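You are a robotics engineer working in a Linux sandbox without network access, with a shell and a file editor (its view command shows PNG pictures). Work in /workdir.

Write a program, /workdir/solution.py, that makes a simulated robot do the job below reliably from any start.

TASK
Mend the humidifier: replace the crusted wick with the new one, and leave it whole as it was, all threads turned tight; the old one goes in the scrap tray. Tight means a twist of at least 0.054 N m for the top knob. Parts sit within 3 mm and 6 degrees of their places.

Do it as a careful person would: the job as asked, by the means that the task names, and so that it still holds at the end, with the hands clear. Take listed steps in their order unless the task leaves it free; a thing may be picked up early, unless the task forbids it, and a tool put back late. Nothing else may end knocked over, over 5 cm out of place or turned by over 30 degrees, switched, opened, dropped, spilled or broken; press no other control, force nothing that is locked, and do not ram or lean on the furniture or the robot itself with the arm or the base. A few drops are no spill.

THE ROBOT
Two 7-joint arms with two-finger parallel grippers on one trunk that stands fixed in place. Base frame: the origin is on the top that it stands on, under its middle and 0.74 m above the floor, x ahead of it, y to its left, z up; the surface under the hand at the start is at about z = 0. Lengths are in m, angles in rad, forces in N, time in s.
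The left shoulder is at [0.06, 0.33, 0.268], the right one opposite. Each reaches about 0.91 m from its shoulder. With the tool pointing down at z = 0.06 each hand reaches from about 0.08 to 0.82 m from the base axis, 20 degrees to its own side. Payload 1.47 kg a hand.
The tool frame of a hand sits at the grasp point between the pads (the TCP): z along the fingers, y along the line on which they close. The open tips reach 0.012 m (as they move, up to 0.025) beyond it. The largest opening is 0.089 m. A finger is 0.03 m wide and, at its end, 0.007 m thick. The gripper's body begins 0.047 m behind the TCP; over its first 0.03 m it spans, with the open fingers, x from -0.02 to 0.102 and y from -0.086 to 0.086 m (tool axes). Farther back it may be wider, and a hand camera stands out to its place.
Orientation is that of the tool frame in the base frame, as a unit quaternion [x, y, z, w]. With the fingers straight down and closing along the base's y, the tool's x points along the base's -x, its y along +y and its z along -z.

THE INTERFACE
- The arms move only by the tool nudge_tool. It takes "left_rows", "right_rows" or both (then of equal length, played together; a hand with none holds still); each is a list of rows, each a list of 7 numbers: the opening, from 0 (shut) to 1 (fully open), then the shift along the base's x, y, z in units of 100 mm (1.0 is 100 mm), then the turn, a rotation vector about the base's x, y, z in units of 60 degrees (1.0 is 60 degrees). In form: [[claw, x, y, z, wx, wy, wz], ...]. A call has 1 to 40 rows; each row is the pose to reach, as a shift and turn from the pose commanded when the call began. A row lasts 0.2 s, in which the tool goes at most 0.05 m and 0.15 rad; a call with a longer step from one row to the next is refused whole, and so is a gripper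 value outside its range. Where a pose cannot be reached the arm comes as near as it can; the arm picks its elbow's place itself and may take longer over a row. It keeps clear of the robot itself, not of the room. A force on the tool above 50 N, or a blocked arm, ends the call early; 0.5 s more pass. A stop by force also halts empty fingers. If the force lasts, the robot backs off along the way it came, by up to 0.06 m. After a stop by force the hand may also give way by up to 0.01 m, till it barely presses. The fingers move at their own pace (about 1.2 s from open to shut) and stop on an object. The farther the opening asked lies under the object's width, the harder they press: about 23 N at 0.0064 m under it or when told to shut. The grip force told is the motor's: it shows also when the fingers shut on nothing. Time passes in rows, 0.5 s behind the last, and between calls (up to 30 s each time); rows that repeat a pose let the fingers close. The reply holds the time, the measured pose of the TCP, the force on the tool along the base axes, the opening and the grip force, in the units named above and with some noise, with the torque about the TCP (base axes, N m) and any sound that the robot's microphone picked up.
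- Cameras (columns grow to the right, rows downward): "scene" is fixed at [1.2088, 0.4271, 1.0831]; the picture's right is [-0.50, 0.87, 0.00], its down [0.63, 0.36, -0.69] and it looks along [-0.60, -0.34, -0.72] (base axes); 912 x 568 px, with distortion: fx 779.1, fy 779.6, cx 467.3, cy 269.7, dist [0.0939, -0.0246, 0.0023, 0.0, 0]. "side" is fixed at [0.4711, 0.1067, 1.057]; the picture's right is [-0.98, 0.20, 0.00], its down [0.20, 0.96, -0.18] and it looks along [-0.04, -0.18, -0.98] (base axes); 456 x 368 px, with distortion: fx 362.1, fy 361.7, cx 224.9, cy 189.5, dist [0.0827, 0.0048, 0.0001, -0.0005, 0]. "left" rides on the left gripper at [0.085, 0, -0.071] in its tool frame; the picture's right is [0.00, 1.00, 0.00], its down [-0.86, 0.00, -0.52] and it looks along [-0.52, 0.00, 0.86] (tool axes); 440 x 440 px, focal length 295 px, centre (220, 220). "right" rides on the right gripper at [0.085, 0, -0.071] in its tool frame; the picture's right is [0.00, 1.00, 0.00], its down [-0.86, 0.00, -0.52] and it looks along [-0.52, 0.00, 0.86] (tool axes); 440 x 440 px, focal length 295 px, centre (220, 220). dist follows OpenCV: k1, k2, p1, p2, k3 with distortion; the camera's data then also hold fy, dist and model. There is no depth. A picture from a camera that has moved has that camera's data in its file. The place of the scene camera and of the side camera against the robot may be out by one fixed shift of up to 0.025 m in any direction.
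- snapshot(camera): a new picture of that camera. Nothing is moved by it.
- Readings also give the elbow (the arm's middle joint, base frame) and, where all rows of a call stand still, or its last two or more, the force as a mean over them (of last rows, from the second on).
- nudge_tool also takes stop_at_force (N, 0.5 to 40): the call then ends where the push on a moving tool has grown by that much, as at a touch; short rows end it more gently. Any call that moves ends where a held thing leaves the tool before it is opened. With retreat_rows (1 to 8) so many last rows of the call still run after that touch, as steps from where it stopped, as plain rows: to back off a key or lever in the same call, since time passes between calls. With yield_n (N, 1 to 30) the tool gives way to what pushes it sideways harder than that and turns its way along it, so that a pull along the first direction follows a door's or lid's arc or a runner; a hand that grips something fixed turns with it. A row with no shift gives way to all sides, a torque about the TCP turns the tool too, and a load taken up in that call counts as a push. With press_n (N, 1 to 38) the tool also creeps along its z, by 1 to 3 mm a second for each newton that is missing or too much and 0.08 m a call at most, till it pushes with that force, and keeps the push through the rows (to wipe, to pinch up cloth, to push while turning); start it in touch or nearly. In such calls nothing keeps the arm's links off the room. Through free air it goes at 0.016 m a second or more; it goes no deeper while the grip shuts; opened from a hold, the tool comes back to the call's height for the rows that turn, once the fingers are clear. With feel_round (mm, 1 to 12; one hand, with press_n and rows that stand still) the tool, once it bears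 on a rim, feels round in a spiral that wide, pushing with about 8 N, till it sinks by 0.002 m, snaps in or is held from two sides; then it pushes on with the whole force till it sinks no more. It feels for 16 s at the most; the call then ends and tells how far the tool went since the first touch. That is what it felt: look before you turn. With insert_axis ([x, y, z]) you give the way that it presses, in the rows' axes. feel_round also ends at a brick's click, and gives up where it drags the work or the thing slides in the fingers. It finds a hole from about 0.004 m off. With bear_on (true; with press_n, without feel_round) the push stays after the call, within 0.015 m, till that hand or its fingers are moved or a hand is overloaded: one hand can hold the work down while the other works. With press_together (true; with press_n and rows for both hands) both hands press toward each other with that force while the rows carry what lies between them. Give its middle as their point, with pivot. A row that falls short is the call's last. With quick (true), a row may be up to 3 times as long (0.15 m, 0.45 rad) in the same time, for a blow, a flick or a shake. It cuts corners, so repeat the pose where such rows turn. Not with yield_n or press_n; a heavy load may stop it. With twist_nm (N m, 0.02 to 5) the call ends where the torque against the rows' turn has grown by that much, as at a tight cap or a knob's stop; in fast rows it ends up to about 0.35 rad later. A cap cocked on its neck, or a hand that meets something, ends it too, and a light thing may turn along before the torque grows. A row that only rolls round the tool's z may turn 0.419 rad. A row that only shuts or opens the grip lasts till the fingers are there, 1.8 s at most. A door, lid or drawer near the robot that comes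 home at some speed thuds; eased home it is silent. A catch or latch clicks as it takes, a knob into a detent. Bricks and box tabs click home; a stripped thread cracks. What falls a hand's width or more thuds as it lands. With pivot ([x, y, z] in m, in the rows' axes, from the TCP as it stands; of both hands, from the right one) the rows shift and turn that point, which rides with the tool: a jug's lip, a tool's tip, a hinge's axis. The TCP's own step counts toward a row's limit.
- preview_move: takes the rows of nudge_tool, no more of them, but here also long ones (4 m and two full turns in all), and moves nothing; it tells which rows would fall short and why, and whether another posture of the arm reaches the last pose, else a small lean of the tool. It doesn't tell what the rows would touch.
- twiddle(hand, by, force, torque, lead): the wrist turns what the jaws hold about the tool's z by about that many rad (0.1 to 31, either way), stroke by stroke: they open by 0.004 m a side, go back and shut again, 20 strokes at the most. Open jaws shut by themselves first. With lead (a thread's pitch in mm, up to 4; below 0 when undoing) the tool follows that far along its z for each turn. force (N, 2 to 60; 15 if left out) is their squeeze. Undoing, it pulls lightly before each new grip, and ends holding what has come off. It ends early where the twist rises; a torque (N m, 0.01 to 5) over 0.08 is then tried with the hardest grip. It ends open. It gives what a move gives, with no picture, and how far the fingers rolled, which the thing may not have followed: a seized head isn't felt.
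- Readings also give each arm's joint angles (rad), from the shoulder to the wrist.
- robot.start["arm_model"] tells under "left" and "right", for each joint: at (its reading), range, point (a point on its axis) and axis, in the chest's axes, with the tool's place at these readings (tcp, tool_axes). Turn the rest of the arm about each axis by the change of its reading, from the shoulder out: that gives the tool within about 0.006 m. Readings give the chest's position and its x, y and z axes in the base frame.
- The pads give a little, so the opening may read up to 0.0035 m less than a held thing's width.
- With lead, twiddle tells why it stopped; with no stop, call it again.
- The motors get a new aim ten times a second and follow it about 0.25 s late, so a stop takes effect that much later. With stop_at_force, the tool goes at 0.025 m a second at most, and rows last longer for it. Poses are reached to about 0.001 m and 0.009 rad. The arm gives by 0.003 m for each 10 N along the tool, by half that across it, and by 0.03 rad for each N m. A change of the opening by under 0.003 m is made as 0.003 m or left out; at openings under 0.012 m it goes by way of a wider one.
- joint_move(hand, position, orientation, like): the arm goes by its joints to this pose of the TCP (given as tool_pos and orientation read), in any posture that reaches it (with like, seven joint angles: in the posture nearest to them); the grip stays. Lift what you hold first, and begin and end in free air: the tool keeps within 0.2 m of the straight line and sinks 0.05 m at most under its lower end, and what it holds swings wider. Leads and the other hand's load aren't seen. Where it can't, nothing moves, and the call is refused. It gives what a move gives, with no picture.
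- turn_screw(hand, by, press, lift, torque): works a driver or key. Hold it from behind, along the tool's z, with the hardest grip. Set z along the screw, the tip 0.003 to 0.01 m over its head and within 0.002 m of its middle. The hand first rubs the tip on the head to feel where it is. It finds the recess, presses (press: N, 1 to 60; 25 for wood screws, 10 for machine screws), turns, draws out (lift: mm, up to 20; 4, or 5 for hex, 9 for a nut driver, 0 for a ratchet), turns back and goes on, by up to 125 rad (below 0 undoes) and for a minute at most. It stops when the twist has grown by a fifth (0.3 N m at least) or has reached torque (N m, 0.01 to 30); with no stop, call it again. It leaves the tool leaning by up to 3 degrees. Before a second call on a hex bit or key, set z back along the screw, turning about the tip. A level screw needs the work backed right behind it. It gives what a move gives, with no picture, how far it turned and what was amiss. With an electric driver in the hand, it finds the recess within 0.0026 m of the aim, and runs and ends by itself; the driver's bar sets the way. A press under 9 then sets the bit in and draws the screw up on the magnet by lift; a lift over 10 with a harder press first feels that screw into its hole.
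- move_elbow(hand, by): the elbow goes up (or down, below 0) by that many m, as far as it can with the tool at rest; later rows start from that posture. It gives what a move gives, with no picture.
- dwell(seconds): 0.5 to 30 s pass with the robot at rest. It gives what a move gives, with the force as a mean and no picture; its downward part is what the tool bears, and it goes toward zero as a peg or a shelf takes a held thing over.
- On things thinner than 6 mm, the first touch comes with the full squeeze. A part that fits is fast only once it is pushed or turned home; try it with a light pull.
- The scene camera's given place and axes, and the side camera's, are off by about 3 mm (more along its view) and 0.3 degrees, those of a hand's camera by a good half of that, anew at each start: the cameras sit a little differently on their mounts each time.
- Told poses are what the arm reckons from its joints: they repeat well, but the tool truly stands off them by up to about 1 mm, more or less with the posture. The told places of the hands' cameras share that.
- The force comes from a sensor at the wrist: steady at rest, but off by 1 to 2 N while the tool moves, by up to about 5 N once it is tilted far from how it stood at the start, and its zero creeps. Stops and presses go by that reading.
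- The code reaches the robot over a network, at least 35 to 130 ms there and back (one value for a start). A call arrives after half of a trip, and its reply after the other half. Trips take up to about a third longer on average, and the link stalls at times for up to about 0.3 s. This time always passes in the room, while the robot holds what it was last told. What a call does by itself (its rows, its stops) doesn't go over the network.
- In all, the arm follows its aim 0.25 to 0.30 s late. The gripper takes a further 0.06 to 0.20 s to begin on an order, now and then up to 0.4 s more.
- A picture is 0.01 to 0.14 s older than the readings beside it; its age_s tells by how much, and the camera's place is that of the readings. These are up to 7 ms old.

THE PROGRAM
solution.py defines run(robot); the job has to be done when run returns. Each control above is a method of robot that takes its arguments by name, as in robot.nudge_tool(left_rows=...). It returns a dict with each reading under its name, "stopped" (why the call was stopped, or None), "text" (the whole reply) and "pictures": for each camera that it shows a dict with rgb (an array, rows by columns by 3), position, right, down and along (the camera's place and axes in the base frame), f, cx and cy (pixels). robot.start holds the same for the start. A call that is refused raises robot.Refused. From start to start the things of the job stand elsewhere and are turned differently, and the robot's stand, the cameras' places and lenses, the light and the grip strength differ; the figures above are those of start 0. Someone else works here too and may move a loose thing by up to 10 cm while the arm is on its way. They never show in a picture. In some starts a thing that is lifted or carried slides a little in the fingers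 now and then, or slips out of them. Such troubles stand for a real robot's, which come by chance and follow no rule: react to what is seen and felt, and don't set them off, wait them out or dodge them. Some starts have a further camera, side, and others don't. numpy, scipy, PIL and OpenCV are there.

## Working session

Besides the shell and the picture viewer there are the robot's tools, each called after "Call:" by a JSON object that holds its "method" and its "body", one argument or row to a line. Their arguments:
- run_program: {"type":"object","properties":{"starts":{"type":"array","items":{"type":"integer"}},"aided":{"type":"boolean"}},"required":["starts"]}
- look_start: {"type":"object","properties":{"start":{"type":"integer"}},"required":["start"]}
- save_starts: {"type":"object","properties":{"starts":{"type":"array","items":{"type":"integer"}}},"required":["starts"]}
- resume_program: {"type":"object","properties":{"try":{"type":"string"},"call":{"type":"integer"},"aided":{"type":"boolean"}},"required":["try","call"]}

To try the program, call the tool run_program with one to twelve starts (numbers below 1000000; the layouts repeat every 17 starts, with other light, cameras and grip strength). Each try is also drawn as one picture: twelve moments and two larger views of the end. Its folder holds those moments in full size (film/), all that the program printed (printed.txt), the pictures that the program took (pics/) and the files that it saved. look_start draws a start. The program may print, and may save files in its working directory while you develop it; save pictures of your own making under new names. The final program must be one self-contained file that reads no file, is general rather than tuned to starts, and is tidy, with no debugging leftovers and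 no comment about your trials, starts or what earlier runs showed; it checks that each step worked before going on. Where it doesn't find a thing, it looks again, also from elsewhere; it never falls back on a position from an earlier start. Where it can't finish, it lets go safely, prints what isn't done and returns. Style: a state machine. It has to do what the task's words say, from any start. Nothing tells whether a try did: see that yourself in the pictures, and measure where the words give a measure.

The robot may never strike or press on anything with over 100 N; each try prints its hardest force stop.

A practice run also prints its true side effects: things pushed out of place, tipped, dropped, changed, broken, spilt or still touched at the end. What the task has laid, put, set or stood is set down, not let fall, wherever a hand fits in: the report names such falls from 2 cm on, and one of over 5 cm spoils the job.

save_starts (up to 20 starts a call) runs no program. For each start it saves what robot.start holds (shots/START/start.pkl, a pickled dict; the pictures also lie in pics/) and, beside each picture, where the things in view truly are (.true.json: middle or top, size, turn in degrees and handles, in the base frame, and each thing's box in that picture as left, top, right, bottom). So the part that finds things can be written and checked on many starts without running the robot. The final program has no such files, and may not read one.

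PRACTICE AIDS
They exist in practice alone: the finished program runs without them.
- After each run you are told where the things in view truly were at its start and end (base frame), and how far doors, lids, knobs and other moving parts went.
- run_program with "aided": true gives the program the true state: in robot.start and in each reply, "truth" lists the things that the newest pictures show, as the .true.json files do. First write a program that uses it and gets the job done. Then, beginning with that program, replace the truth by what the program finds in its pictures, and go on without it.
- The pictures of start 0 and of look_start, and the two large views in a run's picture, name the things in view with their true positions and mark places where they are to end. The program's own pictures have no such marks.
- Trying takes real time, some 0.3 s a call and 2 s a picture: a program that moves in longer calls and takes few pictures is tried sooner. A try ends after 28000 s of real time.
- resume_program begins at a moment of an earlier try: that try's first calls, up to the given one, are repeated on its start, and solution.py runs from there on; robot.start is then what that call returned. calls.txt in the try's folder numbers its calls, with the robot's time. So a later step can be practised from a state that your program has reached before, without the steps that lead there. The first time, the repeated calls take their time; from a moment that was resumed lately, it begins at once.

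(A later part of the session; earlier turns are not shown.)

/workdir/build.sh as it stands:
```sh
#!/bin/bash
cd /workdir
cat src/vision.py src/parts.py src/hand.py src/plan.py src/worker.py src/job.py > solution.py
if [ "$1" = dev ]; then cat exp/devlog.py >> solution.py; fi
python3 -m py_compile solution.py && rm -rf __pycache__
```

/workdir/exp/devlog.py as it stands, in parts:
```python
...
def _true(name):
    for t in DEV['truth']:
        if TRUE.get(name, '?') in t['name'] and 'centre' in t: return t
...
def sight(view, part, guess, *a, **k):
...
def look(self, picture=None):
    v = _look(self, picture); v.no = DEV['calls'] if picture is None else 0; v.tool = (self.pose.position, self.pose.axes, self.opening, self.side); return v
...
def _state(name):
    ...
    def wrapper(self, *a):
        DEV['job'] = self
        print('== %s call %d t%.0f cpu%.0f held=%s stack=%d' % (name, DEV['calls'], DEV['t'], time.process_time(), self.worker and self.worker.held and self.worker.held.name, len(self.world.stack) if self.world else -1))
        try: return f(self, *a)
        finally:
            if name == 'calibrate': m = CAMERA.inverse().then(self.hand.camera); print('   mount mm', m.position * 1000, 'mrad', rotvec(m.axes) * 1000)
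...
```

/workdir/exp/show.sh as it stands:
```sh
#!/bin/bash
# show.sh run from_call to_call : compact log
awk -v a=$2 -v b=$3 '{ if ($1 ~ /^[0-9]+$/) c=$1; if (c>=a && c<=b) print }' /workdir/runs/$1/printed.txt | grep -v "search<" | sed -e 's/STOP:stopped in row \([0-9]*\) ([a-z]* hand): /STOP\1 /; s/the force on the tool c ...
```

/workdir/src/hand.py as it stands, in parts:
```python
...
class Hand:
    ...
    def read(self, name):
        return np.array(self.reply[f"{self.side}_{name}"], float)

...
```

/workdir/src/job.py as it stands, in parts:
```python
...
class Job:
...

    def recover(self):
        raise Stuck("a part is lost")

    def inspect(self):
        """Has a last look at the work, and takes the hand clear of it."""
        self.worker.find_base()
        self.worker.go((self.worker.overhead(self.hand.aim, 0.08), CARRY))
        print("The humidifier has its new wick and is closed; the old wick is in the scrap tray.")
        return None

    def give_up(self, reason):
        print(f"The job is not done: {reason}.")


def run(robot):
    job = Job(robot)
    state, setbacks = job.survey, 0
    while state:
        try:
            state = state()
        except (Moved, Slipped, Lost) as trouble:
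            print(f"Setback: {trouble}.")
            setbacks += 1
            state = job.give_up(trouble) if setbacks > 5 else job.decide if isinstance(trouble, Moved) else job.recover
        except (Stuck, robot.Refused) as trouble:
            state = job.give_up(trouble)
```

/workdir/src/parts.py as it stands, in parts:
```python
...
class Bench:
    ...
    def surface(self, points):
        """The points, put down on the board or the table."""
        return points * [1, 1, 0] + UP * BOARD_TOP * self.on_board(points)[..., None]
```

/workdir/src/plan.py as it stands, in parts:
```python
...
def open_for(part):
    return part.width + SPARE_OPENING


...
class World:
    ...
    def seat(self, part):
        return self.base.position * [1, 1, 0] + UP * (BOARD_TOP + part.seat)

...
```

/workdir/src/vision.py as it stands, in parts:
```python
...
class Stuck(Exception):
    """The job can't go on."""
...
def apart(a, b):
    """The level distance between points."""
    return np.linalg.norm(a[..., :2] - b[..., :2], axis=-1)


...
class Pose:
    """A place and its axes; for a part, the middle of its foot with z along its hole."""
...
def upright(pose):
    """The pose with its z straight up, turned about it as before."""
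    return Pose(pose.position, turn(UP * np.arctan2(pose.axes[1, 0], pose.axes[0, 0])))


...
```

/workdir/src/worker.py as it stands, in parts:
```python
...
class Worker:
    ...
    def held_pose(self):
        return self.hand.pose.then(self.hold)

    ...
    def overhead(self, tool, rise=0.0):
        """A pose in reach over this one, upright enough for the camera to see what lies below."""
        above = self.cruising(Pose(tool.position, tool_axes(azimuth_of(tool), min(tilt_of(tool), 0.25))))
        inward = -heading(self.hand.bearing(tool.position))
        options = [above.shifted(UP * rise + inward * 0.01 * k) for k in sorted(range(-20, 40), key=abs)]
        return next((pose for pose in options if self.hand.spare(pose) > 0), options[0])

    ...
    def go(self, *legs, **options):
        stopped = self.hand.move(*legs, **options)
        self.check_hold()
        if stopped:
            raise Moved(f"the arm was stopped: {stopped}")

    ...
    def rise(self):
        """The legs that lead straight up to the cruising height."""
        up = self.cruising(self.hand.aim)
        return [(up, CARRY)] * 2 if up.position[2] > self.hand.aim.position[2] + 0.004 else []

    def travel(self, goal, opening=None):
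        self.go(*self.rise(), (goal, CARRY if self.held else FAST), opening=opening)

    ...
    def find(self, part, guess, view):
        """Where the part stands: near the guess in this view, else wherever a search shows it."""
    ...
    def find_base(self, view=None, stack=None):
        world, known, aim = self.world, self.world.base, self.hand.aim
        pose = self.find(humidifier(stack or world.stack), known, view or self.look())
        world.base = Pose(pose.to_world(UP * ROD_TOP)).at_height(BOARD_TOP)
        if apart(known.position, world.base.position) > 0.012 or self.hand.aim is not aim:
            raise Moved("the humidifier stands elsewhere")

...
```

View /workdir/runs/012_start0/film.png

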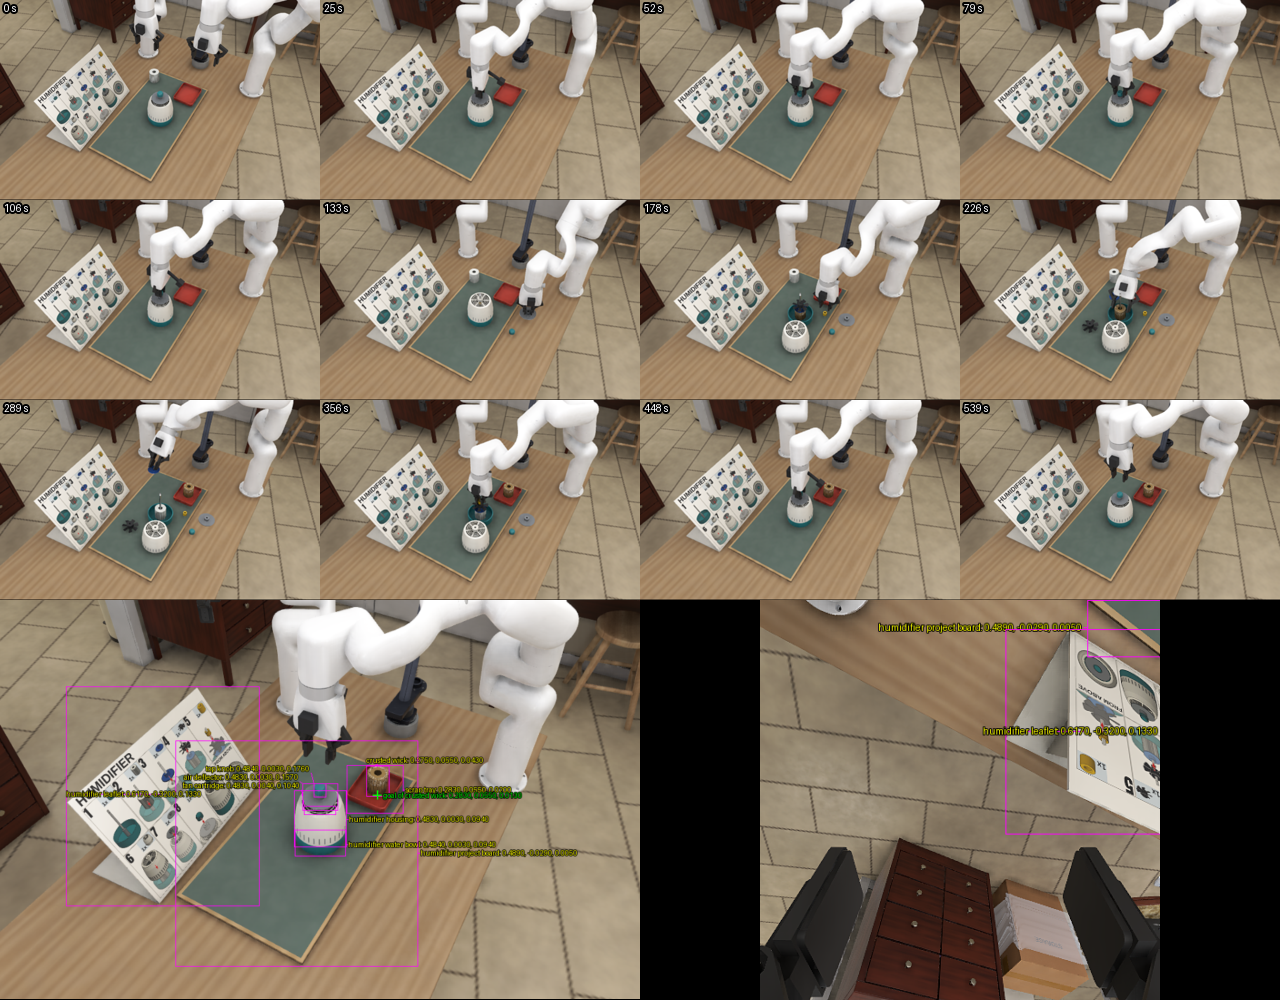

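```bash
cd /workdir; python3 - <<'EOF'
def sub(p, a, b, n=1):
    s=open(p).read(); assert a in s, (p,a); open(p,'w').write(s.replace(a,b) if n==0 else s.replace(a,b,n))
P='/workdir/src/'
sub(P+'job.py','''    def recover(self):
        raise Stuck("a part is lost")
''','''    def recover(self):
        """Finds the part that has left the fingers: back on the rod, or standing nearby."""
        worker, world, part = self.worker, self.world, self.worker.held
        last, worker.held = worker.held_pose(), None
        worker.go((self.hand.aim, 1), *worker.rise(), opening=open_for(part))
        worker.travel(worker.overhead(self.hand.aim))
        view = worker.look()
        if apart(last.position, world.base.position) < 0.03:
            worker.find_base(view)
            seen = sight(view, part, Pose(world.seat(part)), (0.001, 0.001, 0.001))
            if seen.sure and seen.tint > 0.15:
                world.stack = (*world.stack, part)
                return self.decide
        world.lying[part] = upright(worker.find(part, Pose(world.bench.surface(last.position)), view))
        return self.decide
''')
sub(P+'job.py','setbacks > 5','setbacks > 12')
sub('/workdir/exp/devlog.py','''        try: return f(self, *a)
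''','''        if name == 'recover':
            r = self.hand.robot; r.dwell(seconds=1.0); r.snapshot(camera='scene'); print('   SLIP truth', _true(self.worker.held.name) if self.worker.held else None, 'last', self.worker.held_pose().position * 1000)
        try: return f(self, *a)
''')
EOF
./build.sh dev; exp/show.sh 012_start0 291 330
```

```text
 293 t428.1 l n6 p[480. 2.7 224.5] miss[0.2 0.6 -0.3] az7 sw45 ti0 F[0. 0.2 0. ] Tz0.00 o27.3 [travel<mount]
== start_knob call 293 t428 cpu9 held=knob stack=6
 294 t431.1 l n12 p[480.1 2.4 224.8] miss[0.3 0.3 -0. ] az-81 sw316 ti0 F[0.2 -0.4 0.2] Tz0.00 o27.3 [roll<start_knob]
 295 t432.0 l n1 p[481.5 5.2 224.5] miss[-0.2 0.9 -0.2] az-81 sw316 ti0 F[0.3 0.1 -0.1] Tz-0.01 o27.3 [aim_at_rod<start_knob]
 see p296 knob [481.5 4.4 197.9] d[-0.2 1.2 1.1] lean 0.5 e0.92 c0.64 ERR [-0.5 -0.7] z -1.1 ttilt 1 [mh<find_base]
 see p296 knob [481.7 3.3 196.8] d[0.2 -1.9 0.1] lean 0.3 e0.80 c0.62 ERR [-0.3 -1.8] z -2.2 ttilt 1 [mh<find_base]
 see p296 humidifier [481.6 2.7 8.9] d[-0.3 0.5 -0.1] lean 0.1 e0.88 c0.38 ERR [-1. 0.6] z -0.1 [find_base<aim_at_rod]
 297 t433.3 l n2 p[482.1 5.2 209. ] miss[0.3 0.5 -0.7] az-81 sw316 ti0 F[0.1 0.1 0. ] Tz0.00 o27.3 [settle<start_knob]
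 298 t434.1 l n1 p[481.2 5. 209.1] miss[-0.3 0.8 -0.6] az-81 sw316 ti0 F[0. 0. 0.] Tz0.00 o27.3 [settle<start_knob]
 299 t436.1 l n9 p[481.6 4.7 203.9] miss[0.1 0.5 6.2] az-81 sw316 ti0 F[0.1 0.2 0.7] Tz-0.01 o27.3 stop_ STOP7 F [start_knob<run]
 300 t443.5 l n34 p[482.5 2.4 199. ] miss[2.1 0.1 -4.9] az8 sw46 ti0 F[1. -1.4 5.6] Tz0.00 o26.7 press [roll<start_knob]
 see p301 knob [482.9 2.3 173.1] d[-1.8 -0.2 1.8] lean 0.3 e0.95 c0.49 ERR [-0.1 0.3] z -0.9 [mh<start_knob]
 see p301 knob [484.6 2.4 171.3] d[1.8 0.1 0.1] lean 0.2 e0.70 c0.49 ERR [1.6 0.5] z -2.7 [mh<start_knob]
== screw call 301 t444 cpu9 held=knob stack=7
 302 t447.6 l n13 p[480.4 3.1 195.2] miss[0. 0.8 -3.8] az-82 sw316 ti0 F[-0.2 0.1 -0.2] Tz0.00 o36.3 [roll<grip_knob]
 see p303 humidifier [482.2 3. 8.9] d[0.3 0.4 -0.1] lean 0.1 e0.84 c0.41 ERR [-0.6 0.9] z -0.1 [find_base<see_knob]
 see p303 knob [482.5 2.9 174.1] d[0.1 -0. 2.8] lean 0.0 e0.78 c0.64 ERR [-0.5 0.9] z 0.1 [see_knob<grip_knob<screw]
 304 t448.5 l n1 p[482.5 4.3 203.2] miss[0.1 1.4 0.8] az-82 sw315 ti0 F[0.2 0. 0.1] Tz0.00 o36.3 [grip_knob<screw]
 305 t450.5 l n1 p[482.5 3.7 202.8] miss[0.1 0.8 0.4] az-82 sw315 ti0 F[0.3 -0.2 0.1] Tz-0.01 o27.3 [grip<grip]
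 306 t453.9 l n12 p[481.7 2.4 202. ] miss[-0.7 -0.5 0.6] az6 sw44 ti0 F[-3.4 -0.6 5.6] Tz-0.01 o27.3 press,twist [roll<stroke]
 307 t457.9 l n13 p[482.4 3.9 198.6] miss[0. 1. -3.4] az-83 sw315 ti0 F[0.1 -0.1 0.2] Tz-0.01 o36.3 [roll<grip_knob]
 see p308 humidifier [482.6 3.1 8.7] d[0.3 0.3 -0.3] lean 0.1 e0.86 c0.42 ERR [-0.4 1. ] z -0.3 [find_base<see_knob]
 see p308 knob [482.6 3. 173.1] d[0. -0. -0.1] lean 0.0 e0.79 c0.68 ERR [-0.4 1. ] z 0.1 [see_knob<grip_knob<screw]
 309 t458.9 l n1 p[482.9 4.4 201.7] miss[0.3 1.4 0.3] az-83 sw314 ti0 F[0.2 0. 0. ] Tz-0.01 o36.3 [grip_knob<screw]
 310 t460.6 l n1 p[482.9 4. 201.8] miss[0.3 1. 0.4] az-83 sw314 ti0 F[-1.3 1.9 0.8] Tz-0.01 o26.7 [grip<grip]
 311 t464.1 l n12 p[481.8 2.2 201.2] miss[-0.8 -0.8 0.8] az6 sw44 ti0 F[-4.3 0.7 6.9] Tz0.01 o26.7 press,twist [roll<stroke]
 312 t468.1 l n13 p[482.8 3.9 197.1] miss[0.2 0.9 -4.1] az-85 sw313 ti0 F[0.1 -0.1 0.1] Tz-0.01 o36.3 [roll<grip_knob]
 see p313 humidifier [482.8 3. 8.7] d[0.2 0.1 -0.3] lean 0.0 e0.88 c0.41 ERR [-0.3 1.1] z -0.3 [find_base<see_knob]
 see p313 knob [482.8 3.1 172.2] d[0.1 -0. 0. ] lean 0.0 e0.85 c0.64 ERR [-0.2 1.1] z 0.2 [see_knob<grip_knob<screw]
 314 t469.1 l n1 p[482.7 3.8 200.7] miss[-0. 0.7 0.3] az-85 sw313 ti0 F[0. 0. 0.2] Tz-0.01 o36.3 [grip_knob<screw]
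 315 t470.8 l n1 p[482.7 3.9 200.7] miss[-0. 0.8 0.3] az-85 sw313 ti0 F[0.2 0.1 0.2] Tz-0.01 o27.3 [grip<grip]
 316 t474.1 l n12 p[481.5 2.3 199.5] miss[-1.2 -0.8 -0. ] az5 sw43 ti0 F[-2.9 -0.3 5.5] Tz0.00 o27.3 press,twist [roll<stroke]
 317 t478.1 l n13 p[483.1 4.2 196.8] miss[0.4 1.1 -2.7] az-85 sw313 ti0 F[0. -0.1 0.2] Tz-0.01 o36.3 [roll<grip_knob]
 see p318 humidifier [482.7 3. 8.7] d[0. -0.1 -0.3] lean 0.0 e0.88 c0.40 ERR [-0.3 1.1] z -0.3 [find_base<see_knob]
 see p318 knob [482.8 3.1 171.2] d[0.1 -0. -0.1] lean 0.0 e0.80 c0.63 ERR [-0.2 1.1] z 0.2 [see_knob<grip_knob<screw]
 319 t479.1 l n1 p[483.1 4.1 198.8] miss[0.4 1. -0.6] az-85 sw312 ti0 F[0.2 -0.2 0.1] Tz-0.01 o36.3 [grip_knob<screw]
 320 t480.8 l n1 p[482.7 4.1 198.6] miss[-0. 1. -0.8] az-85 sw312 ti0 F[-0.1 -0.4 0.1] Tz-0.02 o26.7 [grip<grip]
 321 t484.2 l n12 p[481.7 2.5 197.7] miss[-1. -0.6 -0.8] az4 sw42 ti0 F[-2.6 -0.6 5.4] Tz0.00 o26.7 press,twist [roll<stroke]
 322 t488.2 l n13 p[482.4 3.4 194.9] miss[-0.3 0.3 -2.8] az-86 sw312 ti0 F[0.1 -0.2 0.1] Tz-0.01 o36.3 [roll<grip_knob]
 see p323 humidifier [483.1 2.8 8.5] d[0.3 -0.3 -0.5] lean 0.0 e0.88 c0.42 ERR [0.1 -0.1] z -0.5 [find_base<see_knob]
 see p323 knob [483.1 2.8 170.1] d[0. -0. -0.1] lean 0.0 e0.84 c0.63 ERR [0.1 -0.2] z 0.1 [see_knob<grip_knob<screw]
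 324 t489.3 l n1 p[482.7 3.9 198.4] miss[-0.4 1. 0. ] az-86 sw312 ti0 F[0.3 -0.3 0. ] Tz-0.01 o36.3 [grip_knob<screw]
 325 t491.3 l n1 p[482.7 3.6 198.5] miss[-0.4 0.7 0.1] az-86 sw312 ti0 F[0.3 -0.1 0.1] Tz-0.01 o27.3 [grip<grip]
 326 t495.2 l n12 p[482.1 2.6 197.5] miss[-1. -0.3 0. ] az4 sw42 ti0 F[-3. -0.7 5.4] Tz0.01 o26.7 press,twist [roll<stroke]
 327 t499.1 l n13 p[482.7 3.3 194.5] miss[-0.4 0.4 -3. ] az-86 sw312 ti0 F[0.3 -0.1 0. ] Tz-0.01 o36.3 [roll<grip_knob]
 see p328 humidifier [482.6 2.9 8.9] d[-0.5 0.1 -0.1] lean 0.0 e0.88 c0.41 ERR [-0.3 -0.1] z -0.1 [find_base<see_knob]
 see p328 knob [482.7 2.9 169.4] d[0. -0. 0.2] lean 0.0 e0.79 c0.66 ERR [-0.3 -0.1] z 0.4 [see_knob<grip_knob<screw]
 329 t500.1 l n1 p[482.9 3.5 197.5] miss[0.2 0.6 -0.2] az-86 sw312 ti0 F[0. 0. 0.] Tz-0.01 o36.3 [grip_knob<screw]
 330 t501.9 l n1 p[482.8 3.6 197.1] miss[0.1 0.7 -0.6] az-86 sw312 ti0 F[0. 0. 0.] Tz0.00 o26.7 [grip<grip]
```

Call:
{"method": "run_program", "body": {
  "starts": [1,3,4,5,6,7,8,10,11,12,13,14],
  "aided": true
}}

```text
start 1: the program ran to its end; ended at 616 s after 412 calls; force stops 0; side effects: none; picture: runs/013_start1/film.png
truly, at the start (base frame, m): humidifier water bowl middle [0.642, -0.007, 0.094], turned -146.0 degrees; new wick middle [0.381, -0.048, 0.039], turned -121.0 degrees; fan cartridge middle [0.641, -0.007, 0.104], turned -146.0 degrees; humidifier housing middle [0.642, -0.007, 0.094], turned -146.0 degrees; air deflector middle [0.642, -0.007, 0.157], turned -146.0 degrees; top knob middle [0.642, -0.007, 0.176], turned -146.0 degrees; scrap top [0.424, 0.059, 0.013], turned -177.0 degrees; humidifier leaflet middle [0.559, -0.338, 0.133], turned 179.0 degrees; scrap tray middle [0.424, 0.059, 0.02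], turned -177.0 degrees
truly, at the end (base frame, m): humidifier water bowl middle [0.64, -0.013, 0.094], turned -147.0 degrees; new wick middle [0.64, -0.013, 0.047], turned -100.0 degrees; wick retainer middle [0.64, -0.013, 0.085], turned -148.0 degrees; fan cartridge middle [0.64, -0.014, 0.104], turned -151.0 degrees; humidifier housing middle [0.64, -0.014, 0.094], turned -147.0 degrees; air deflector middle [0.64, -0.014, 0.157], turned -141.0 degrees; top knob middle [0.64, -0.013, 0.176], turned 45.0 degrees; crusted wick middle [0.425, 0.06, 0.043], turned -141.0 degrees; scrap top [0.424, 0.059, 0.013], turned -177.0 degrees; humidifier project board middle [0.633, -0.015, 0.005], turned -177.0 degrees; scrap tray middle [0.424, 0.059, 0.02], turned -177.0 degrees; humidifier leaflet middle [0.559, -0.338, 0.133], turned 179.0 degrees
i0 F[ 0.6 -0.6  0.3] Tz0.00 o36.8  [grip_knob<screw]
   397 t594.6 l n1 p[621.7   4.5 194.6] miss[-0.2 -0.2 -1. ] az-83 sw307 ti0 F[ 0.9 -0.5  0.5] Tz0.00 o27.2  [grip<grip]
   398 t597.8 l n38 p[621.    4.9 194.4] miss[-0.9  0.2 -0.3] az-145 sw245 ti0 F[-1.1  0.2  1.1] Tz-0.04 o27.2 press,twist STOP:stopped in row 10 (left hand): the torque grew by the amount asked; the commanded pose is now the measured one [roll<stroke]
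   399 t598.8 l n2 p[620.9   5.1 194.7] miss[-0.1  0.2  0.3] az-151 sw239 ti0 F[-1.7  1.   4.3] Tz0.09 o27.2 press [roll<stroke]
   400 t601.2 l n5 p[621.1   4.4 241.6] miss[ 0.1 -0.5 -3.1] az-151 sw239 ti0 F[ 0.4 -0.9  0.2] Tz0.01 o43.2  [let_go<screw]
   401 t603.6 l n9 p[621.2   4.4 241.8] miss[ 0.2 -0.5  0.2] az13 sw43 ti0 F[ 0.5 -0.5  0.5] Tz0.00 o43.2  [roll<screw]
      see p402 humidifier [621.6   5.    9.3] d[-0.3  0.4  0.3] lean 0.1 e0.89 c0.37 ERR [-0.3 -0.1] z 0.3 ttilt 0 [find<find_base<see_knob]
      see p402 knob [621.7   5.  167.2] d[-0.   0.1  0.2] lean 0.0 e0.80 c0.83 ERR [-0.3 -0. ] z 0.2 ttilt 0 [see_knob<screw<run]
== put_back call 402 t604 cpu11 held=None stack=7
   404 t605.0 l n2 p[617.2   3.3 222.2] miss[ 0.3 -0.3  0.2] az15 sw45 ti14 F[ 0.5 -0.8  0.7] Tz0.06 o43.2  [travel<take]
      see p405 humidifier [621.8   4.8   9.2] d[ 0.1 -0.   0.2] lean 0.1 e0.86 c0.40 ERR [-0.1  0. ] z 0.2 ttilt 0 [find<find_base<find_mounted]
   406 t607.6 l n5 p[616.8   3.6 198.9] miss[-0.2 -0.2 -0.4] az15 sw45 ti25 F[ 0.4 -0.6  1.1] Tz0.09 o43.2 stop_ [take<carry_humidifier]
   407 t609.5 l n1 p[617.    3.5 198.9] miss[-0.  -0.3 -0.4] az15 sw45 ti25 F[-0.7  0.7  0.8] Tz0.11 o27.9  [grip<grip]
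   408 t612.5 l n12 p[635.1 -14.3 199.1] miss[ 0.4  0.2 -0.2] az15 sw46 ti25 F[ 0.2 -0.7 -5.7] Tz0.09 o27.9  [carry_humidifier<put_back]
   409 t614.8 l n5 p[634.3 -14.8 249.8] miss[-0.4 -0.3  0.5] az15 sw46 ti25 F[-0.1 -0.7  1. ] Tz0.09 o43.9  [let_go<carry_humidifier]
      see p410 humidifier [640.1 -13.6   8.8] d[ 0.1 -0.6 -0.2] lean 0.1 e0.88 c0.34 ERR [-0.1 -0.3] z -0.2 ttilt 0 [find<find_base<carry_humidifier]
== inspect call 410 t615 cpu11 held=None stack=7
      see p411 humidifier [640.2 -13.5   8.9] d[ 0.3 -0.3 -0.1] lean 0.1 e0.88 c0.35 ERR [-0.  -0.3] z -0.1 ttilt 0 [find<find_base<inspect]
   412 t616.2 l n2 p[635.1 -14.8 302.1] miss[ 0.4 -0.3  0.2] az15 sw46 ti14 F[ 0.6 -0.5  1.1] Tz0.07 o43.9  [inspect<run]
The humidifier has its new wick and is closed; the old wick is in the scrap tray.
END t 616.2 calls 412 cpu 10.985161176

start 3: the program ran to its end; ended at 552 s after 347 calls; force stops 0; side effects: none; picture: runs/013_start3/film.png
truly, at the start (base frame, m): humidifier water bowl middle [0.574, 0.044, 0.094], turned 177.0 degrees; new wick middle [0.377, -0.127, 0.039], turned 32.0 degrees; wick retainer middle [0.574, 0.044, 0.085], turned 177.0 degrees; fan cartridge middle [0.574, 0.045, 0.104], turned 177.0 degrees; humidifier housing middle [0.574, 0.044, 0.094], turned 177.0 degrees; air deflector middle [0.574, 0.044, 0.157], turned 177.0 degrees; top knob middle [0.574, 0.044, 0.176], turned 177.0 degrees; scrap top [0.404, 0.097, 0.013], turned -179.0 degrees; scrap tray middle [0.404, 0.097, 0.02], turned -179.0 degrees
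truly, at the end (base frame, m): humidifier water bowl middle [0.579, 0.044, 0.094], turned 176.0 degrees; new wick middle [0.58, 0.043, 0.047], turned 61.0 degrees; wick retainer middle [0.579, 0.044, 0.085], turned 177.0 degrees; fan cartridge middle [0.579, 0.044, 0.104], turned 177.0 degrees; humidifier housing middle [0.58, 0.044, 0.094], turned 179.0 degrees; air deflector middle [0.58, 0.044, 0.157], turned 178.0 degrees; top knob middle [0.579, 0.044, 0.176], turned 4.0 degrees; crusted wick middle [0.401, 0.094, 0.043], turned 172.0 degrees; scrap top [0.405, 0.097, 0.013], turned -179.0 degrees; humidifier project board middle [0.611, 0.014, 0.005], turned -179.0 degrees; scrap tray middle [0.405, 0.097, 0.02], turned -179.0 degrees; humidifier leaflet middle [0.712, -0.274, 0.133], turned 180.0 degrees
ee_knob]
      see p333 knob [578.1  42.7 168. ] d[-0.2 -0.   0.2] lean 0.0 e0.77 c0.65 ERR [ 0.1 -0.3] z -0.0 ttilt 0 [see_knob<grip_knob<screw]
   334 t522.4 l n1 p[578.6  43.5 196.4] miss[0.2 0.8 0.1] az-81 sw308 ti0 F[-0.2  0.2 -0.4] Tz-0.01 o36.4  [grip_knob<screw]
   335 t524.4 l n1 p[578.2  43.6 196.3] miss[-0.2  0.9  0. ] az-81 sw308 ti0 F[-2.7 -0.6  0. ] Tz0.00 o27.3  [grip<grip]
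   336 t535.2 l n39 p[578.   42.5 195.3] miss[-0.4 -0.2 -0.1] az16 sw45 ti0 F[-3.1  0.5  5.4] Tz0.01 o27.3 press,twist [roll<stroke]
   337 t539.2 l n13 p[578.9  43.8 191.9] miss[ 0.5  1.1 -3.4] az-81 sw308 ti0 F[-0.1  0.3 -0.2] Tz0.00 o36.4  [roll<grip_knob]
      see p338 humidifier [579.2  42.7   8.6] d[ 0.9 -0.  -0.4] lean 0.0 e0.93 c0.40 ERR [ 1.2 -0.2] z -0.4 ttilt 0 [find<find_base<see_knob]
      see p338 knob [579.   42.8 166.9] d[-0.2 -0.  -0.1] lean 0.0 e0.62 c0.62 ERR [ 1.  -0.2] z -0.1 ttilt 0 [see_knob<grip_knob<screw]
   339 t540.2 l n1 p[580.   43.3 194.9] miss[ 0.8  0.5 -0.3] az-82 sw307 ti0 F[-0.1  0.6 -0.5] Tz0.02 o36.4  [grip_knob<screw]
   340 t542.2 l n1 p[579.3  42.9 195.2] miss[ 0.1  0.1 -0. ] az-82 sw307 ti0 F[-2.7  0.  -0.1] Tz0.00 o28.1  [grip<grip]
   341 t544.7 l n39 p[579.2  42.9 194.7] miss[0.  0.1 0.4] az-136 sw253 ti0 F[-0.7  0.3 -0.4] Tz-0.03 o28.1 press,twist STOP:stopped in row 10 (left hand): the torque grew by the amount asked; the commanded pose is now the measured one [roll<stroke]
   342 t545.7 l n2 p[579.3  42.9 194.7] miss[0.1 0.  0. ] az-142 sw247 ti0 F[-3.8  1.8  6.8] Tz0.10 o28.1 press [roll<stroke]
   343 t548.2 l n5 p[578.9  43.  240.6] miss[-0.3  0.1 -4.1] az-142 sw247 ti0 F[-0.2  0.2 -0.2] Tz0.00 o43.9  [let_go<screw]
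   344 t550.6 l n9 p[579.8  43.3 240.4] miss[ 0.6  0.4 -0.2] az13 sw42 ti0 F[0.1 0.8 0.4] Tz0.00 o43.9  [roll<screw]
      see p345 humidifier [580.   42.7   9.2] d[ 0.8 -0.1  0.2] lean 0.1 e0.90 c0.38 ERR [ 1.  -0.9] z 0.2 ttilt 0 [find<find_base<see_knob]
      see p345 knob [580.   43.1 166.5] d[-0.   0.  -0.5] lean 0.0 e0.91 c0.90 ERR [ 1.  -0.9] z -0.5 ttilt 0 [see_knob<screw<run]
== inspect call 345 t551 cpu10 held=None stack=7
      see p346 humidifier [580.1  43.    9.2] d[ 0.1 -0.1  0.2] lean 0.2 e0.90 c0.32 ERR [ 0.9 -0.6] z 0.2 ttilt 0 [find<find_base<inspect]
   347 t551.9 l n2 p[578.9  42.8 299.1] miss[-0.3 -0.1 -1.4] az13 sw42 ti0 F[ 0.1  0.9 -1. ] Tz-0.01 o43.9  [inspect<run]
The humidifier has its new wick and is closed; the old wick is in the scrap tray.
END t 551.9 calls 347 cpu 9.682395713

start 4: the program ran to its end; ended at 620 s after 374 calls; force stops 0; side effects: none; picture: runs/013_start4/film.png
truly, at the start (base frame, m): humidifier water bowl middle [0.621, -0.083, 0.094], turned 167.0 degrees; new wick middle [0.496, 0.05, 0.039], turned 94.0 degrees; fan cartridge middle [0.62, -0.082, 0.104], turned 167.0 degrees; humidifier housing middle [0.621, -0.083, 0.094], turned 167.0 degrees; air deflector middle [0.621, -0.083, 0.157], turned 167.0 degrees; top knob middle [0.621, -0.083, 0.176], turned 167.0 degrees; scrap top [0.336, 0.082, 0.013], turned 180.0 degrees; humidifier leaflet middle [0.581, -0.288, 0.133], turned 178.0 degrees; scrap tray middle [0.336, 0.082, 0.02], turned 180.0 degrees; humidifier project board middle [0.541, -0.004, 0.005], turned 180.0 degrees
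truly, at the end (base frame, m): humidifier water bowl middle [0.62, -0.084, 0.094], turned 168.0 degrees; new wick middle [0.621, -0.084, 0.047], turned 87.0 degrees; wick retainer middle [0.62, -0.085, 0.085], turned 175.0 degrees; fan cartridge middle [0.619, -0.084, 0.104], turned 170.0 degrees; humidifier housing middle [0.62, -0.084, 0.094], turned 169.0 degrees; air deflector middle [0.62, -0.084, 0.157], turned 170.0 degrees; top knob middle [0.62, -0.084, 0.176], turned -9.0 degrees; crusted wick middle [0.326, 0.079, 0.043], turned 163.0 degrees; scrap top [0.337, 0.082, 0.013], turned 180.0 degrees; humidifier leaflet middle [0.581, -0.288, 0.133], turned 178.0 degrees; humidifier project board middle [0.541, -0.004, 0.005], turned 180.0 degrees; scrap tray middle [0.337, 0.082, 0.02], turned 180.0 degrees
0.7] az-148 sw248 ti0 F[ 0.3 -0.1  0.8] Tz-0.05 o28.0 press,twist STOP:stopped in row 10 (left hand): the torque grew by the amount asked; the commanded pose is now the measured one [roll<stroke]
   359 t597.9 l n2 p[581.8 -55.5 195.1] miss[ 0.  -0.1  0. ] az-154 sw242 ti0 F[-1.   1.6  5.9] Tz0.06 o28.0 press [roll<stroke]
   360 t598.9 l n2 p[581.9 -55.6 195.1] miss[ 0.1 -0.2  0. ] az-159 sw237 ti0 F[-1.4  1.7  4.7] Tz0.06 o28.0 press [roll<stroke]
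   361 t600.0 l n2 p[582.  -55.5 195. ] miss[ 0.2 -0.1 -0.1] az-165 sw231 ti0 F[-1.6  1.8  5.9] Tz0.17 o27.5 press [roll<stroke]
   362 t602.5 l n5 p[581.7 -55.3 241.1] miss[-0.1  0.1 -3.9] az-166 sw231 ti0 F[0.3 0.4 0. ] Tz-0.01 o43.5  [let_go<screw]
   363 t604.9 l n9 p[581.8 -55.9 241.8] miss[ 0.  -0.5  0.7] az5 sw42 ti0 F[0.4 0.4 0.6] Tz-0.01 o44.0  [roll<screw]
      see p364 humidifier [582.3 -55.6   8.8] d[ 0.3 -0.  -0.2] lean 0.1 e0.89 c0.44 ERR [1.3 0.7] z -0.2 ttilt 0 [find<find_base<see_knob]
      see p364 knob [582.3 -55.4 165.8] d[ 0.  -0.  -1.2] lean 0.0 e0.89 c0.83 ERR [1.3 0.6] z -1.2 ttilt 0 [see_knob<screw<run]
== put_back call 364 t605 cpu10 held=None stack=7
   366 t607.1 l n2 p[576.4 -56.5 222.4] miss[-0.9 -0.4  0.5] az8 sw45 ti15 F[0.4 0.3 0.5] Tz-0.01 o44.0  [travel<take]
      see p367 humidifier [582.2 -55.6   8.7] d[-0.1 -0.3 -0.3] lean 0.1 e0.89 c0.37 ERR [1.1 0.5] z -0.3 ttilt 0 [find<find_base<find_mounted]
   368 t610.8 l n5 p[577.  -55.8 199.9] miss[-0.1  0.4  0.6] az8 sw45 ti25 F[0.4 0.3 0.5] Tz-0.01 o44.0 stop_ [take<carry_humidifier]
   369 t612.8 l n1 p[577.  -56.3 199.8] miss[-0.1 -0.1  0.5] az8 sw45 ti25 F[ 0.6 -0.1  0.8] Tz-0.11 o27.2  [grip<grip]
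   370 t616.5 l n15 p[615.6 -85.2 200.1] miss[0.  0.2 0.8] az8 sw45 ti25 F[ 0.4  0.4 -5.5] Tz-0.02 o27.2  [carry_humidifier<put_back]
   371 t618.5 l n5 p[615.4 -85.9 249.6] miss[-0.2 -0.5  0.3] az8 sw45 ti25 F[0.3 0.3 0.2] Tz-0.02 o43.2  [let_go<carry_humidifier]
      see p372 humidifier [621.7 -83.8   8.7] d[ 1.1  0.6 -0.3] lean 0.1 e0.83 c0.33 ERR [1.3 0. ] z -0.3 ttilt 0 [find<find_base<carry_humidifier]
== inspect call 372 t618 cpu11 held=None stack=7
      see p373 humidifier [621.4 -83.8   8.6] d[ 0.1  0.1 -0.4] lean 0.1 e0.86 c0.36 ERR [1.1 0.1] z -0.4 ttilt 0 [find<find_base<inspect]
   374 t620.0 l n2 p[615.6 -85.8 301.6] miss[ 0.  -0.4 -0.4] az8 sw45 ti14 F[0.5 0.2 0. ] Tz-0.01 o43.2  [inspect<run]
The humidifier has its new wick and is closed; the old wick is in the scrap tray.
END t 620.0 calls 374 cpu 10.609873153

start 5: the program ran to its end; ended at 620 s after 382 calls; force stops 0; side effects: none; picture: runs/013_start5/film.png
truly, at the start (base frame, m): humidifier water bowl middle [0.667, -0.085, 0.094], turned -137.0 degrees; new wick middle [0.505, -0.108, 0.039], turned 67.0 degrees; fan cartridge middle [0.666, -0.085, 0.104], turned -137.0 degrees; fan spacer middle [0.667, -0.085, 0.124], turned -137.0 degrees; humidifier housing middle [0.667, -0.085, 0.094], turned -137.0 degrees; air deflector middle [0.667, -0.085, 0.157], turned -137.0 degrees; top knob middle [0.667, -0.085, 0.176], turned -137.0 degrees; scrap top [0.388, 0.085, 0.013], turned 180.0 degrees; scrap tray middle [0.388, 0.085, 0.02], turned 180.0 degrees; humidifier leaflet middle [0.578, -0.29, 0.133], turned -179.0 degrees; humidifier project board middle [0.592, -0.001, 0.005], turned 180.0 degrees
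truly, at the end (base frame, m): humidifier water bowl middle [0.668, -0.083, 0.094], turned -137.0 degrees; new wick middle [0.668, -0.083, 0.047], turned 86.0 degrees; wick retainer middle [0.668, -0.083, 0.085], turned -127.0 degrees; fan cartridge middle [0.667, -0.084, 0.104], turned -137.0 degrees; fan spacer middle [0.668, -0.084, 0.124], turned -138.0 degrees; humidifier housing middle [0.668, -0.083, 0.094], turned -138.0 degrees; air deflector middle [0.668, -0.083, 0.157], turned -137.0 degrees; top knob middle [0.668, -0.083, 0.176], turned 54.0 degrees; crusted wick middle [0.388, 0.087, 0.043], turned -130.0 degrees; scrap top [0.388, 0.085, 0.013], turned 180.0 degrees; humidifier project board middle [0.592, -0.001, 0.005], turned 180.0 degrees; humidifier leaflet middle [0.578, -0.29, 0.133], turned -179.0 degrees; scrap tray middle [0.388, 0.085, 0.02], turned 180.0 degrees
610.9  -8.2 196.4] miss[1.4 1.5 0.6] az-85 sw307 ti0 F[0.7 0.  0.3] Tz0.00 o36.3  [grip_knob<screw]
   367 t595.8 l n1 p[609.7  -8.6 196.2] miss[0.2 1.1 0.4] az-85 sw307 ti0 F[-1.   0.4  0.2] Tz0.00 o27.7  [grip<grip]
   368 t598.8 l n38 p[610.2  -8.9 195.7] miss[0.7 0.8 0.8] az-145 sw246 ti0 F[0.5 0.  0.4] Tz-0.07 o27.7 press,twist STOP:stopped in row 10 (left hand): the torque grew by the amount asked; the commanded pose is now the measured one [roll<stroke]
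   369 t599.9 l n2 p[610.3  -9.  195.7] miss[ 0.1 -0.1  0. ] az-151 sw241 ti0 F[-1.4  0.2  5.6] Tz0.09 o27.7 press [roll<stroke]
   370 t602.4 l n5 p[610.4  -8.9 241.5] miss[ 0.2  0.  -4.2] az-151 sw241 ti0 F[0.6 0.  0.1] Tz0.01 o43.6  [let_go<screw]
   371 t604.9 l n9 p[610.9  -9.  242.3] miss[ 0.7 -0.1  0.8] az11 sw42 ti0 F[0.6 0.1 0.6] Tz0.00 o43.6  [roll<screw]
      see p372 humidifier [610.7  -8.4  10.1] d[1.2 1.3 1.1] lean 0.0 e0.89 c0.45 ERR [0.7 0.5] z 1.1 ttilt 0 [find<find_base<see_knob]
      see p372 knob [610.7  -8.6 168. ] d[ 0.  -0.1  1. ] lean 0.0 e0.80 c0.84 ERR [0.7 0.4] z 1.0 ttilt 0 [see_knob<screw<run]
== put_back call 372 t605 cpu11 held=None stack=7
   374 t606.3 l n2 p[606.   -9.7 222.9] miss[ 0.3 -0.3  0.9] az11 sw43 ti15 F[0.9 0.2 0.8] Tz0.00 o43.6  [travel<take]
      see p375 humidifier [610.5  -8.7   9.6] d[-0.1 -0.2  0.6] lean 0.1 e0.91 c0.45 ERR [ 0.5 -0. ] z 0.6 ttilt 0 [find<find_base<find_mounted]
   376 t609.1 l n5 p[605.2 -10.3 199.6] miss[-0.4 -0.3  0.3] az11 sw42 ti25 F[1.  0.1 1.2] Tz0.02 o43.6 stop_ [take<carry_humidifier]
   377 t611.2 l n1 p[605.2 -10.3 199.6] miss[-0.4 -0.3  0.3] az11 sw42 ti25 F[1.  0.  1.4] Tz0.00 o27.1  [grip<grip]
   378 t615.9 l n20 p[663.2 -84.8 199.8] miss[0.2 0.1 0.5] az11 sw45 ti25 F[ 0.9  0.1 -4. ] Tz0.03 o27.1  [carry_humidifier<put_back]
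   379 t618.1 l n5 p[663.1 -85.  249.4] miss[ 0.1 -0.1  0.1] az11 sw45 ti25 F[0.7 0.1 1.2] Tz0.01 o43.2  [let_go<carry_humidifier]
      see p380 humidifier [668.5 -82.4   9.2] d[-0.1  1.2  0.2] lean 0.1 e0.86 c0.33 ERR [0.3 0.2] z 0.2 ttilt 0 [find<find_base<carry_humidifier]
== inspect call 380 t618 cpu11 held=None stack=7
      see p381 humidifier [668.4 -82.6   9.1] d[0.1 0.2 0.1] lean 0.1 e0.88 c0.36 ERR [ 0.3 -0. ] z 0.1 ttilt 0 [find<find_base<inspect]
   382 t619.9 l n3 p[629.6 -61.9 302.3] miss[-0.4  0.3  0.3] az11 sw45 ti14 F[0.9 0.1 0.8] Tz0.00 o43.2  [inspect<run]
The humidifier has its new wick and is closed; the old wick is in the scrap tray.
END t 619.9 calls 382 cpu 11.356593327

start 6: the program ran to its end; ended at 532 s after 345 calls; force stops 0; side effects: none; picture: runs/013_start6/film.png
truly, at the start (base frame, m): humidifier water bowl middle [0.432, 0.012, 0.094], turned 9.0 degrees; new wick middle [0.611, 0.187, 0.039], turned 26.0 degrees; wick retainer middle [0.432, 0.012, 0.085], turned 9.0 degrees; fan cartridge middle [0.433, 0.012, 0.104], turned 9.0 degrees; humidifier housing middle [0.432, 0.012, 0.094], turned 9.0 degrees; air deflector middle [0.432, 0.012, 0.157], turned 9.0 degrees; top knob middle [0.432, 0.012, 0.176], turned 9.0 degrees; scrap top [0.63, -0.031, 0.013], turned 2.0 degrees; humidifier leaflet middle [0.401, 0.337, 0.133], turned 0.0 degrees; humidifier project board middle [0.422, 0.047, 0.005], turned 2.0 degrees
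truly, at the end (base frame, m): humidifier water bowl middle [0.433, 0.01, 0.094], turned 8.0 degrees; new wick middle [0.432, 0.01, 0.047], turned 14.0 degrees; fan cartridge middle [0.434, 0.01, 0.104], turned 8.0 degrees; humidifier housing middle [0.434, 0.01, 0.094], turned 9.0 degrees; air deflector middle [0.433, 0.01, 0.157], turned 8.0 degrees; top knob middle [0.433, 0.01, 0.176], turned 40.0 degrees; crusted wick middle [0.629, -0.028, 0.043], turned -29.0 degrees; scrap top [0.63, -0.031, 0.013], turned 2.0 degrees; humidifier project board middle [0.422, 0.047, 0.005], turned 2.0 degrees; scrap tray middle [0.63, -0.031, 0.02], turned 2.0 degrees; humidifier leaflet middle [0.401, 0.337, 0.133], turned 0.0 degrees
ind<find_base<see_knob]
      see p331 knob [433.7   9.8 168.2] d[-0.   0.2 -0. ] lean 0.0 e0.88 c0.72 ERR [ 0.7 -1.2] z -0.8 ttilt 0 [see_knob<grip_knob<screw]
   332 t497.5 r n1 p[432.1   9.3 196.4] miss[-1.6 -0.4 -0.1] az2 sw41 ti0 F[-0.3 -0.6  0. ] Tz0.00 o36.3  [grip_knob<screw]
   333 t499.4 r n1 p[432.3   9.5 196.5] miss[-1.4 -0.2 -0. ] az2 sw41 ti0 F[-1.8  1.5  0.4] Tz-0.01 o27.1  [grip<grip]
   334 t510.3 r n39 p[433.6   8.5 195.2] miss[-0.1 -1.2 -0.4] az98 sw304 ti0 F[-1.1 -1.5  6.5] Tz0.02 o27.1 press,twist [roll<stroke]
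   335 t514.5 r n13 p[432.4   8.8 191.7] miss[-1.3 -0.9 -3.5] az1 sw41 ti0 F[-0.6 -0.6 -0.1] Tz0.00 o36.3  [roll<grip_knob]
      see p336 humidifier [433.4   9.1   8.9] d[-0.3 -0.6 -0.1] lean 0.2 e0.74 c0.34 ERR [-0.3 -1.6] z -0.1 ttilt 0 [find<find_base<see_knob]
      see p336 knob [433.7   9.6 167.5] d[0.  0.2 0.2] lean 0.0 e0.83 c0.71 ERR [-0.3 -1.4] z -0.5 ttilt 0 [see_knob<grip_knob<screw]
   337 t515.4 r n1 p[432.5   8.8 196. ] miss[-1.2 -0.6  0.2] az1 sw41 ti0 F[-0.2 -0.5 -0.1] Tz0.00 o36.3  [grip_knob<screw]
   338 t516.6 r n1 p[432.5   9.4 196.3] miss[-1.2 -0.   0.5] az1 sw41 ti0 F[-0.3  1.8  0.3] Tz0.01 o27.6  [grip<grip]
   339 t524.7 r n39 p[434.2   8.2 195.1] miss[ 0.5 -1.2  0.2] az118 sw284 ti0 F[-0.4 -0.1  1.1] Tz-0.08 o27.1 press,twist STOP:stopped in row 37 (right hand): the torque grew by the amount asked; the commanded pose is now the measured on [roll<stroke]
   340 t525.7 r n2 p[434.1   8.2 195.1] miss[-0.1  0.   0. ] az113 sw289 ti0 F[-2.4 -2.1  6.1] Tz0.10 o27.1 press [roll<stroke]
   341 t528.1 r n5 p[433.7   8.4 242.4] miss[-0.5  0.2 -2.7] az113 sw289 ti0 F[-0.1 -0.5  0. ] Tz0.00 o43.7  [let_go<screw]
   342 t531.0 r n11 p[433.9   8.3 242.1] miss[-0.3  0.1 -0.3] az1 sw41 ti0 F[-0.6 -0.5  0.3] Tz0.00 o43.7  [roll<screw]
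      see p343 humidifier [433.5   8.6   9.1] d[-0.2 -0.8  0.1] lean 0.2 e0.73 c0.27 ERR [ 0.4 -0.9] z 0.1 ttilt 0 [find<find_base<see_knob]
      see p343 knob [433.4   9.2 167.7] d[0.  0.  0.7] lean 0.0 e0.80 c0.75 ERR [ 0.4 -0.8] z 0.7 ttilt 0 [see_knob<screw<run]
== inspect call 343 t531 cpu9 held=None stack=7
      see p344 humidifier [433.5   8.6   9.1] d[ 0.1 -0.5  0.1] lean 0.2 e0.74 c0.24 ERR [ 0.5 -0.8] z 0.1 ttilt 0 [find<find_base<inspect]
   345 t532.3 r n2 p[433.8   8.4 299.7] miss[-0.4  0.2 -0.8] az1 sw41 ti0 F[-0.4 -0.6  0.1] Tz0.00 o43.7  [inspect<run]
The humidifier has its new wick and is closed; the old wick is in the scrap tray.
END t 532.3 calls 345 cpu 9.134647134

start 7: the program ran to its end; ended at 566 s after 352 calls; force stops 0; side effects: none; picture: runs/013_start7/film.png
truly, at the start (base frame, m): humidifier water bowl middle [0.503, -0.015, 0.094], turned 151.0 degrees; new wick middle [0.334, -0.152, 0.039], turned -36.0 degrees; wick retainer middle [0.503, -0.015, 0.085], turned 151.0 degrees; fan cartridge middle [0.502, -0.014, 0.104], turned 151.0 degrees; fan spacer middle [0.503, -0.015, 0.124], turned 151.0 degrees; humidifier housing middle [0.503, -0.015, 0.094], turned 151.0 degrees; air deflector middle [0.503, -0.015, 0.157], turned 151.0 degrees; top knob middle [0.503, -0.015, 0.176], turned 151.0 degrees; scrap top [0.333, 0.053, 0.013], turned -176.0 degrees; scrap tray middle [0.333, 0.053, 0.02], turned -176.0 degrees; humidifier leaflet middle [0.504, -0.344, 0.133], turned 179.0 degrees; humidifier project board middle [0.543, -0.019, 0.005], turned -176.0 degrees
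truly, at the end (base frame, m): humidifier water bowl middle [0.503, -0.015, 0.094], turned 151.0 degrees; new wick middle [0.502, -0.014, 0.047], turned -13.0 degrees; wick retainer middle [0.503, -0.014, 0.085], turned 149.0 degrees; fan cartridge middle [0.503, -0.014, 0.104], turned 150.0 degrees; fan spacer middle [0.503, -0.015, 0.124], turned 151.0 degrees; humidifier housing middle [0.503, -0.014, 0.094], turned 150.0 degrees; air deflector middle [0.503, -0.015, 0.157], turned 151.0 degrees; top knob middle [0.503, -0.015, 0.176], turned 35.0 degrees; crusted wick middle [0.33, 0.053, 0.043], turned 145.0 degrees; scrap top [0.334, 0.052, 0.013], turned -176.0 degrees; humidifier project board middle [0.543, -0.019, 0.005], turned -176.0 degrees; scrap tray middle [0.334, 0.052, 0.02], turned -176.0 degrees; humidifier leaflet middle [0.504, -0.344, 0.133], turned 179.0 degrees
<grip_knob<screw]
   338 t536.7 l n1 p[502.2 -14.7 196.3] miss[0.1 0.3 0. ] az-90 sw308 ti0 F[-0.8 -0.2 -0.2] Tz-0.01 o36.9  [grip_knob<screw]
   339 t538.7 l n1 p[502.4 -14.7 196.4] miss[0.3 0.3 0.1] az-90 sw308 ti0 F[ 1.4  0.  -0.3] Tz0.00 o28.1  [grip<grip]
   340 t548.0 l n39 p[502.4 -15.2 195.3] miss[ 0.3 -0.2 -0. ] az7 sw45 ti0 F[-0.3  1.7  4.2] Tz0.00 o28.1 press,twist [roll<stroke]
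   341 t551.9 l n13 p[501.8 -15.1 191.8] miss[-0.3 -0.1 -3.5] az-90 sw308 ti0 F[-0.6  0.2  0.1] Tz0.00 o36.9  [roll<grip_knob]
      see p342 humidifier [502.6 -14.7   9. ] d[ 0.5  0.2 -0. ] lean 0.0 e0.80 c0.34 ERR [-0.4  0.2] z -0.0 ttilt 0 [find<find_base<see_knob]
      see p342 knob [502.7 -14.8 167.3] d[ 0.1 -0.   0.3] lean 0.0 e0.83 c0.65 ERR [-0.3  0.2] z 0.3 ttilt 0 [see_knob<grip_knob<screw]
   343 t553.0 l n1 p[502.8 -15.  196. ] miss[ 0.2 -0.2  0.4] az-90 sw308 ti0 F[-0.5 -0.1 -0.2] Tz-0.01 o36.9  [grip_knob<screw]
   344 t554.8 l n1 p[502.6 -15.  195.8] miss[-0.  -0.2  0.2] az-90 sw308 ti0 F[-0.7  0.  -0.2] Tz0.00 o28.1  [grip<grip]
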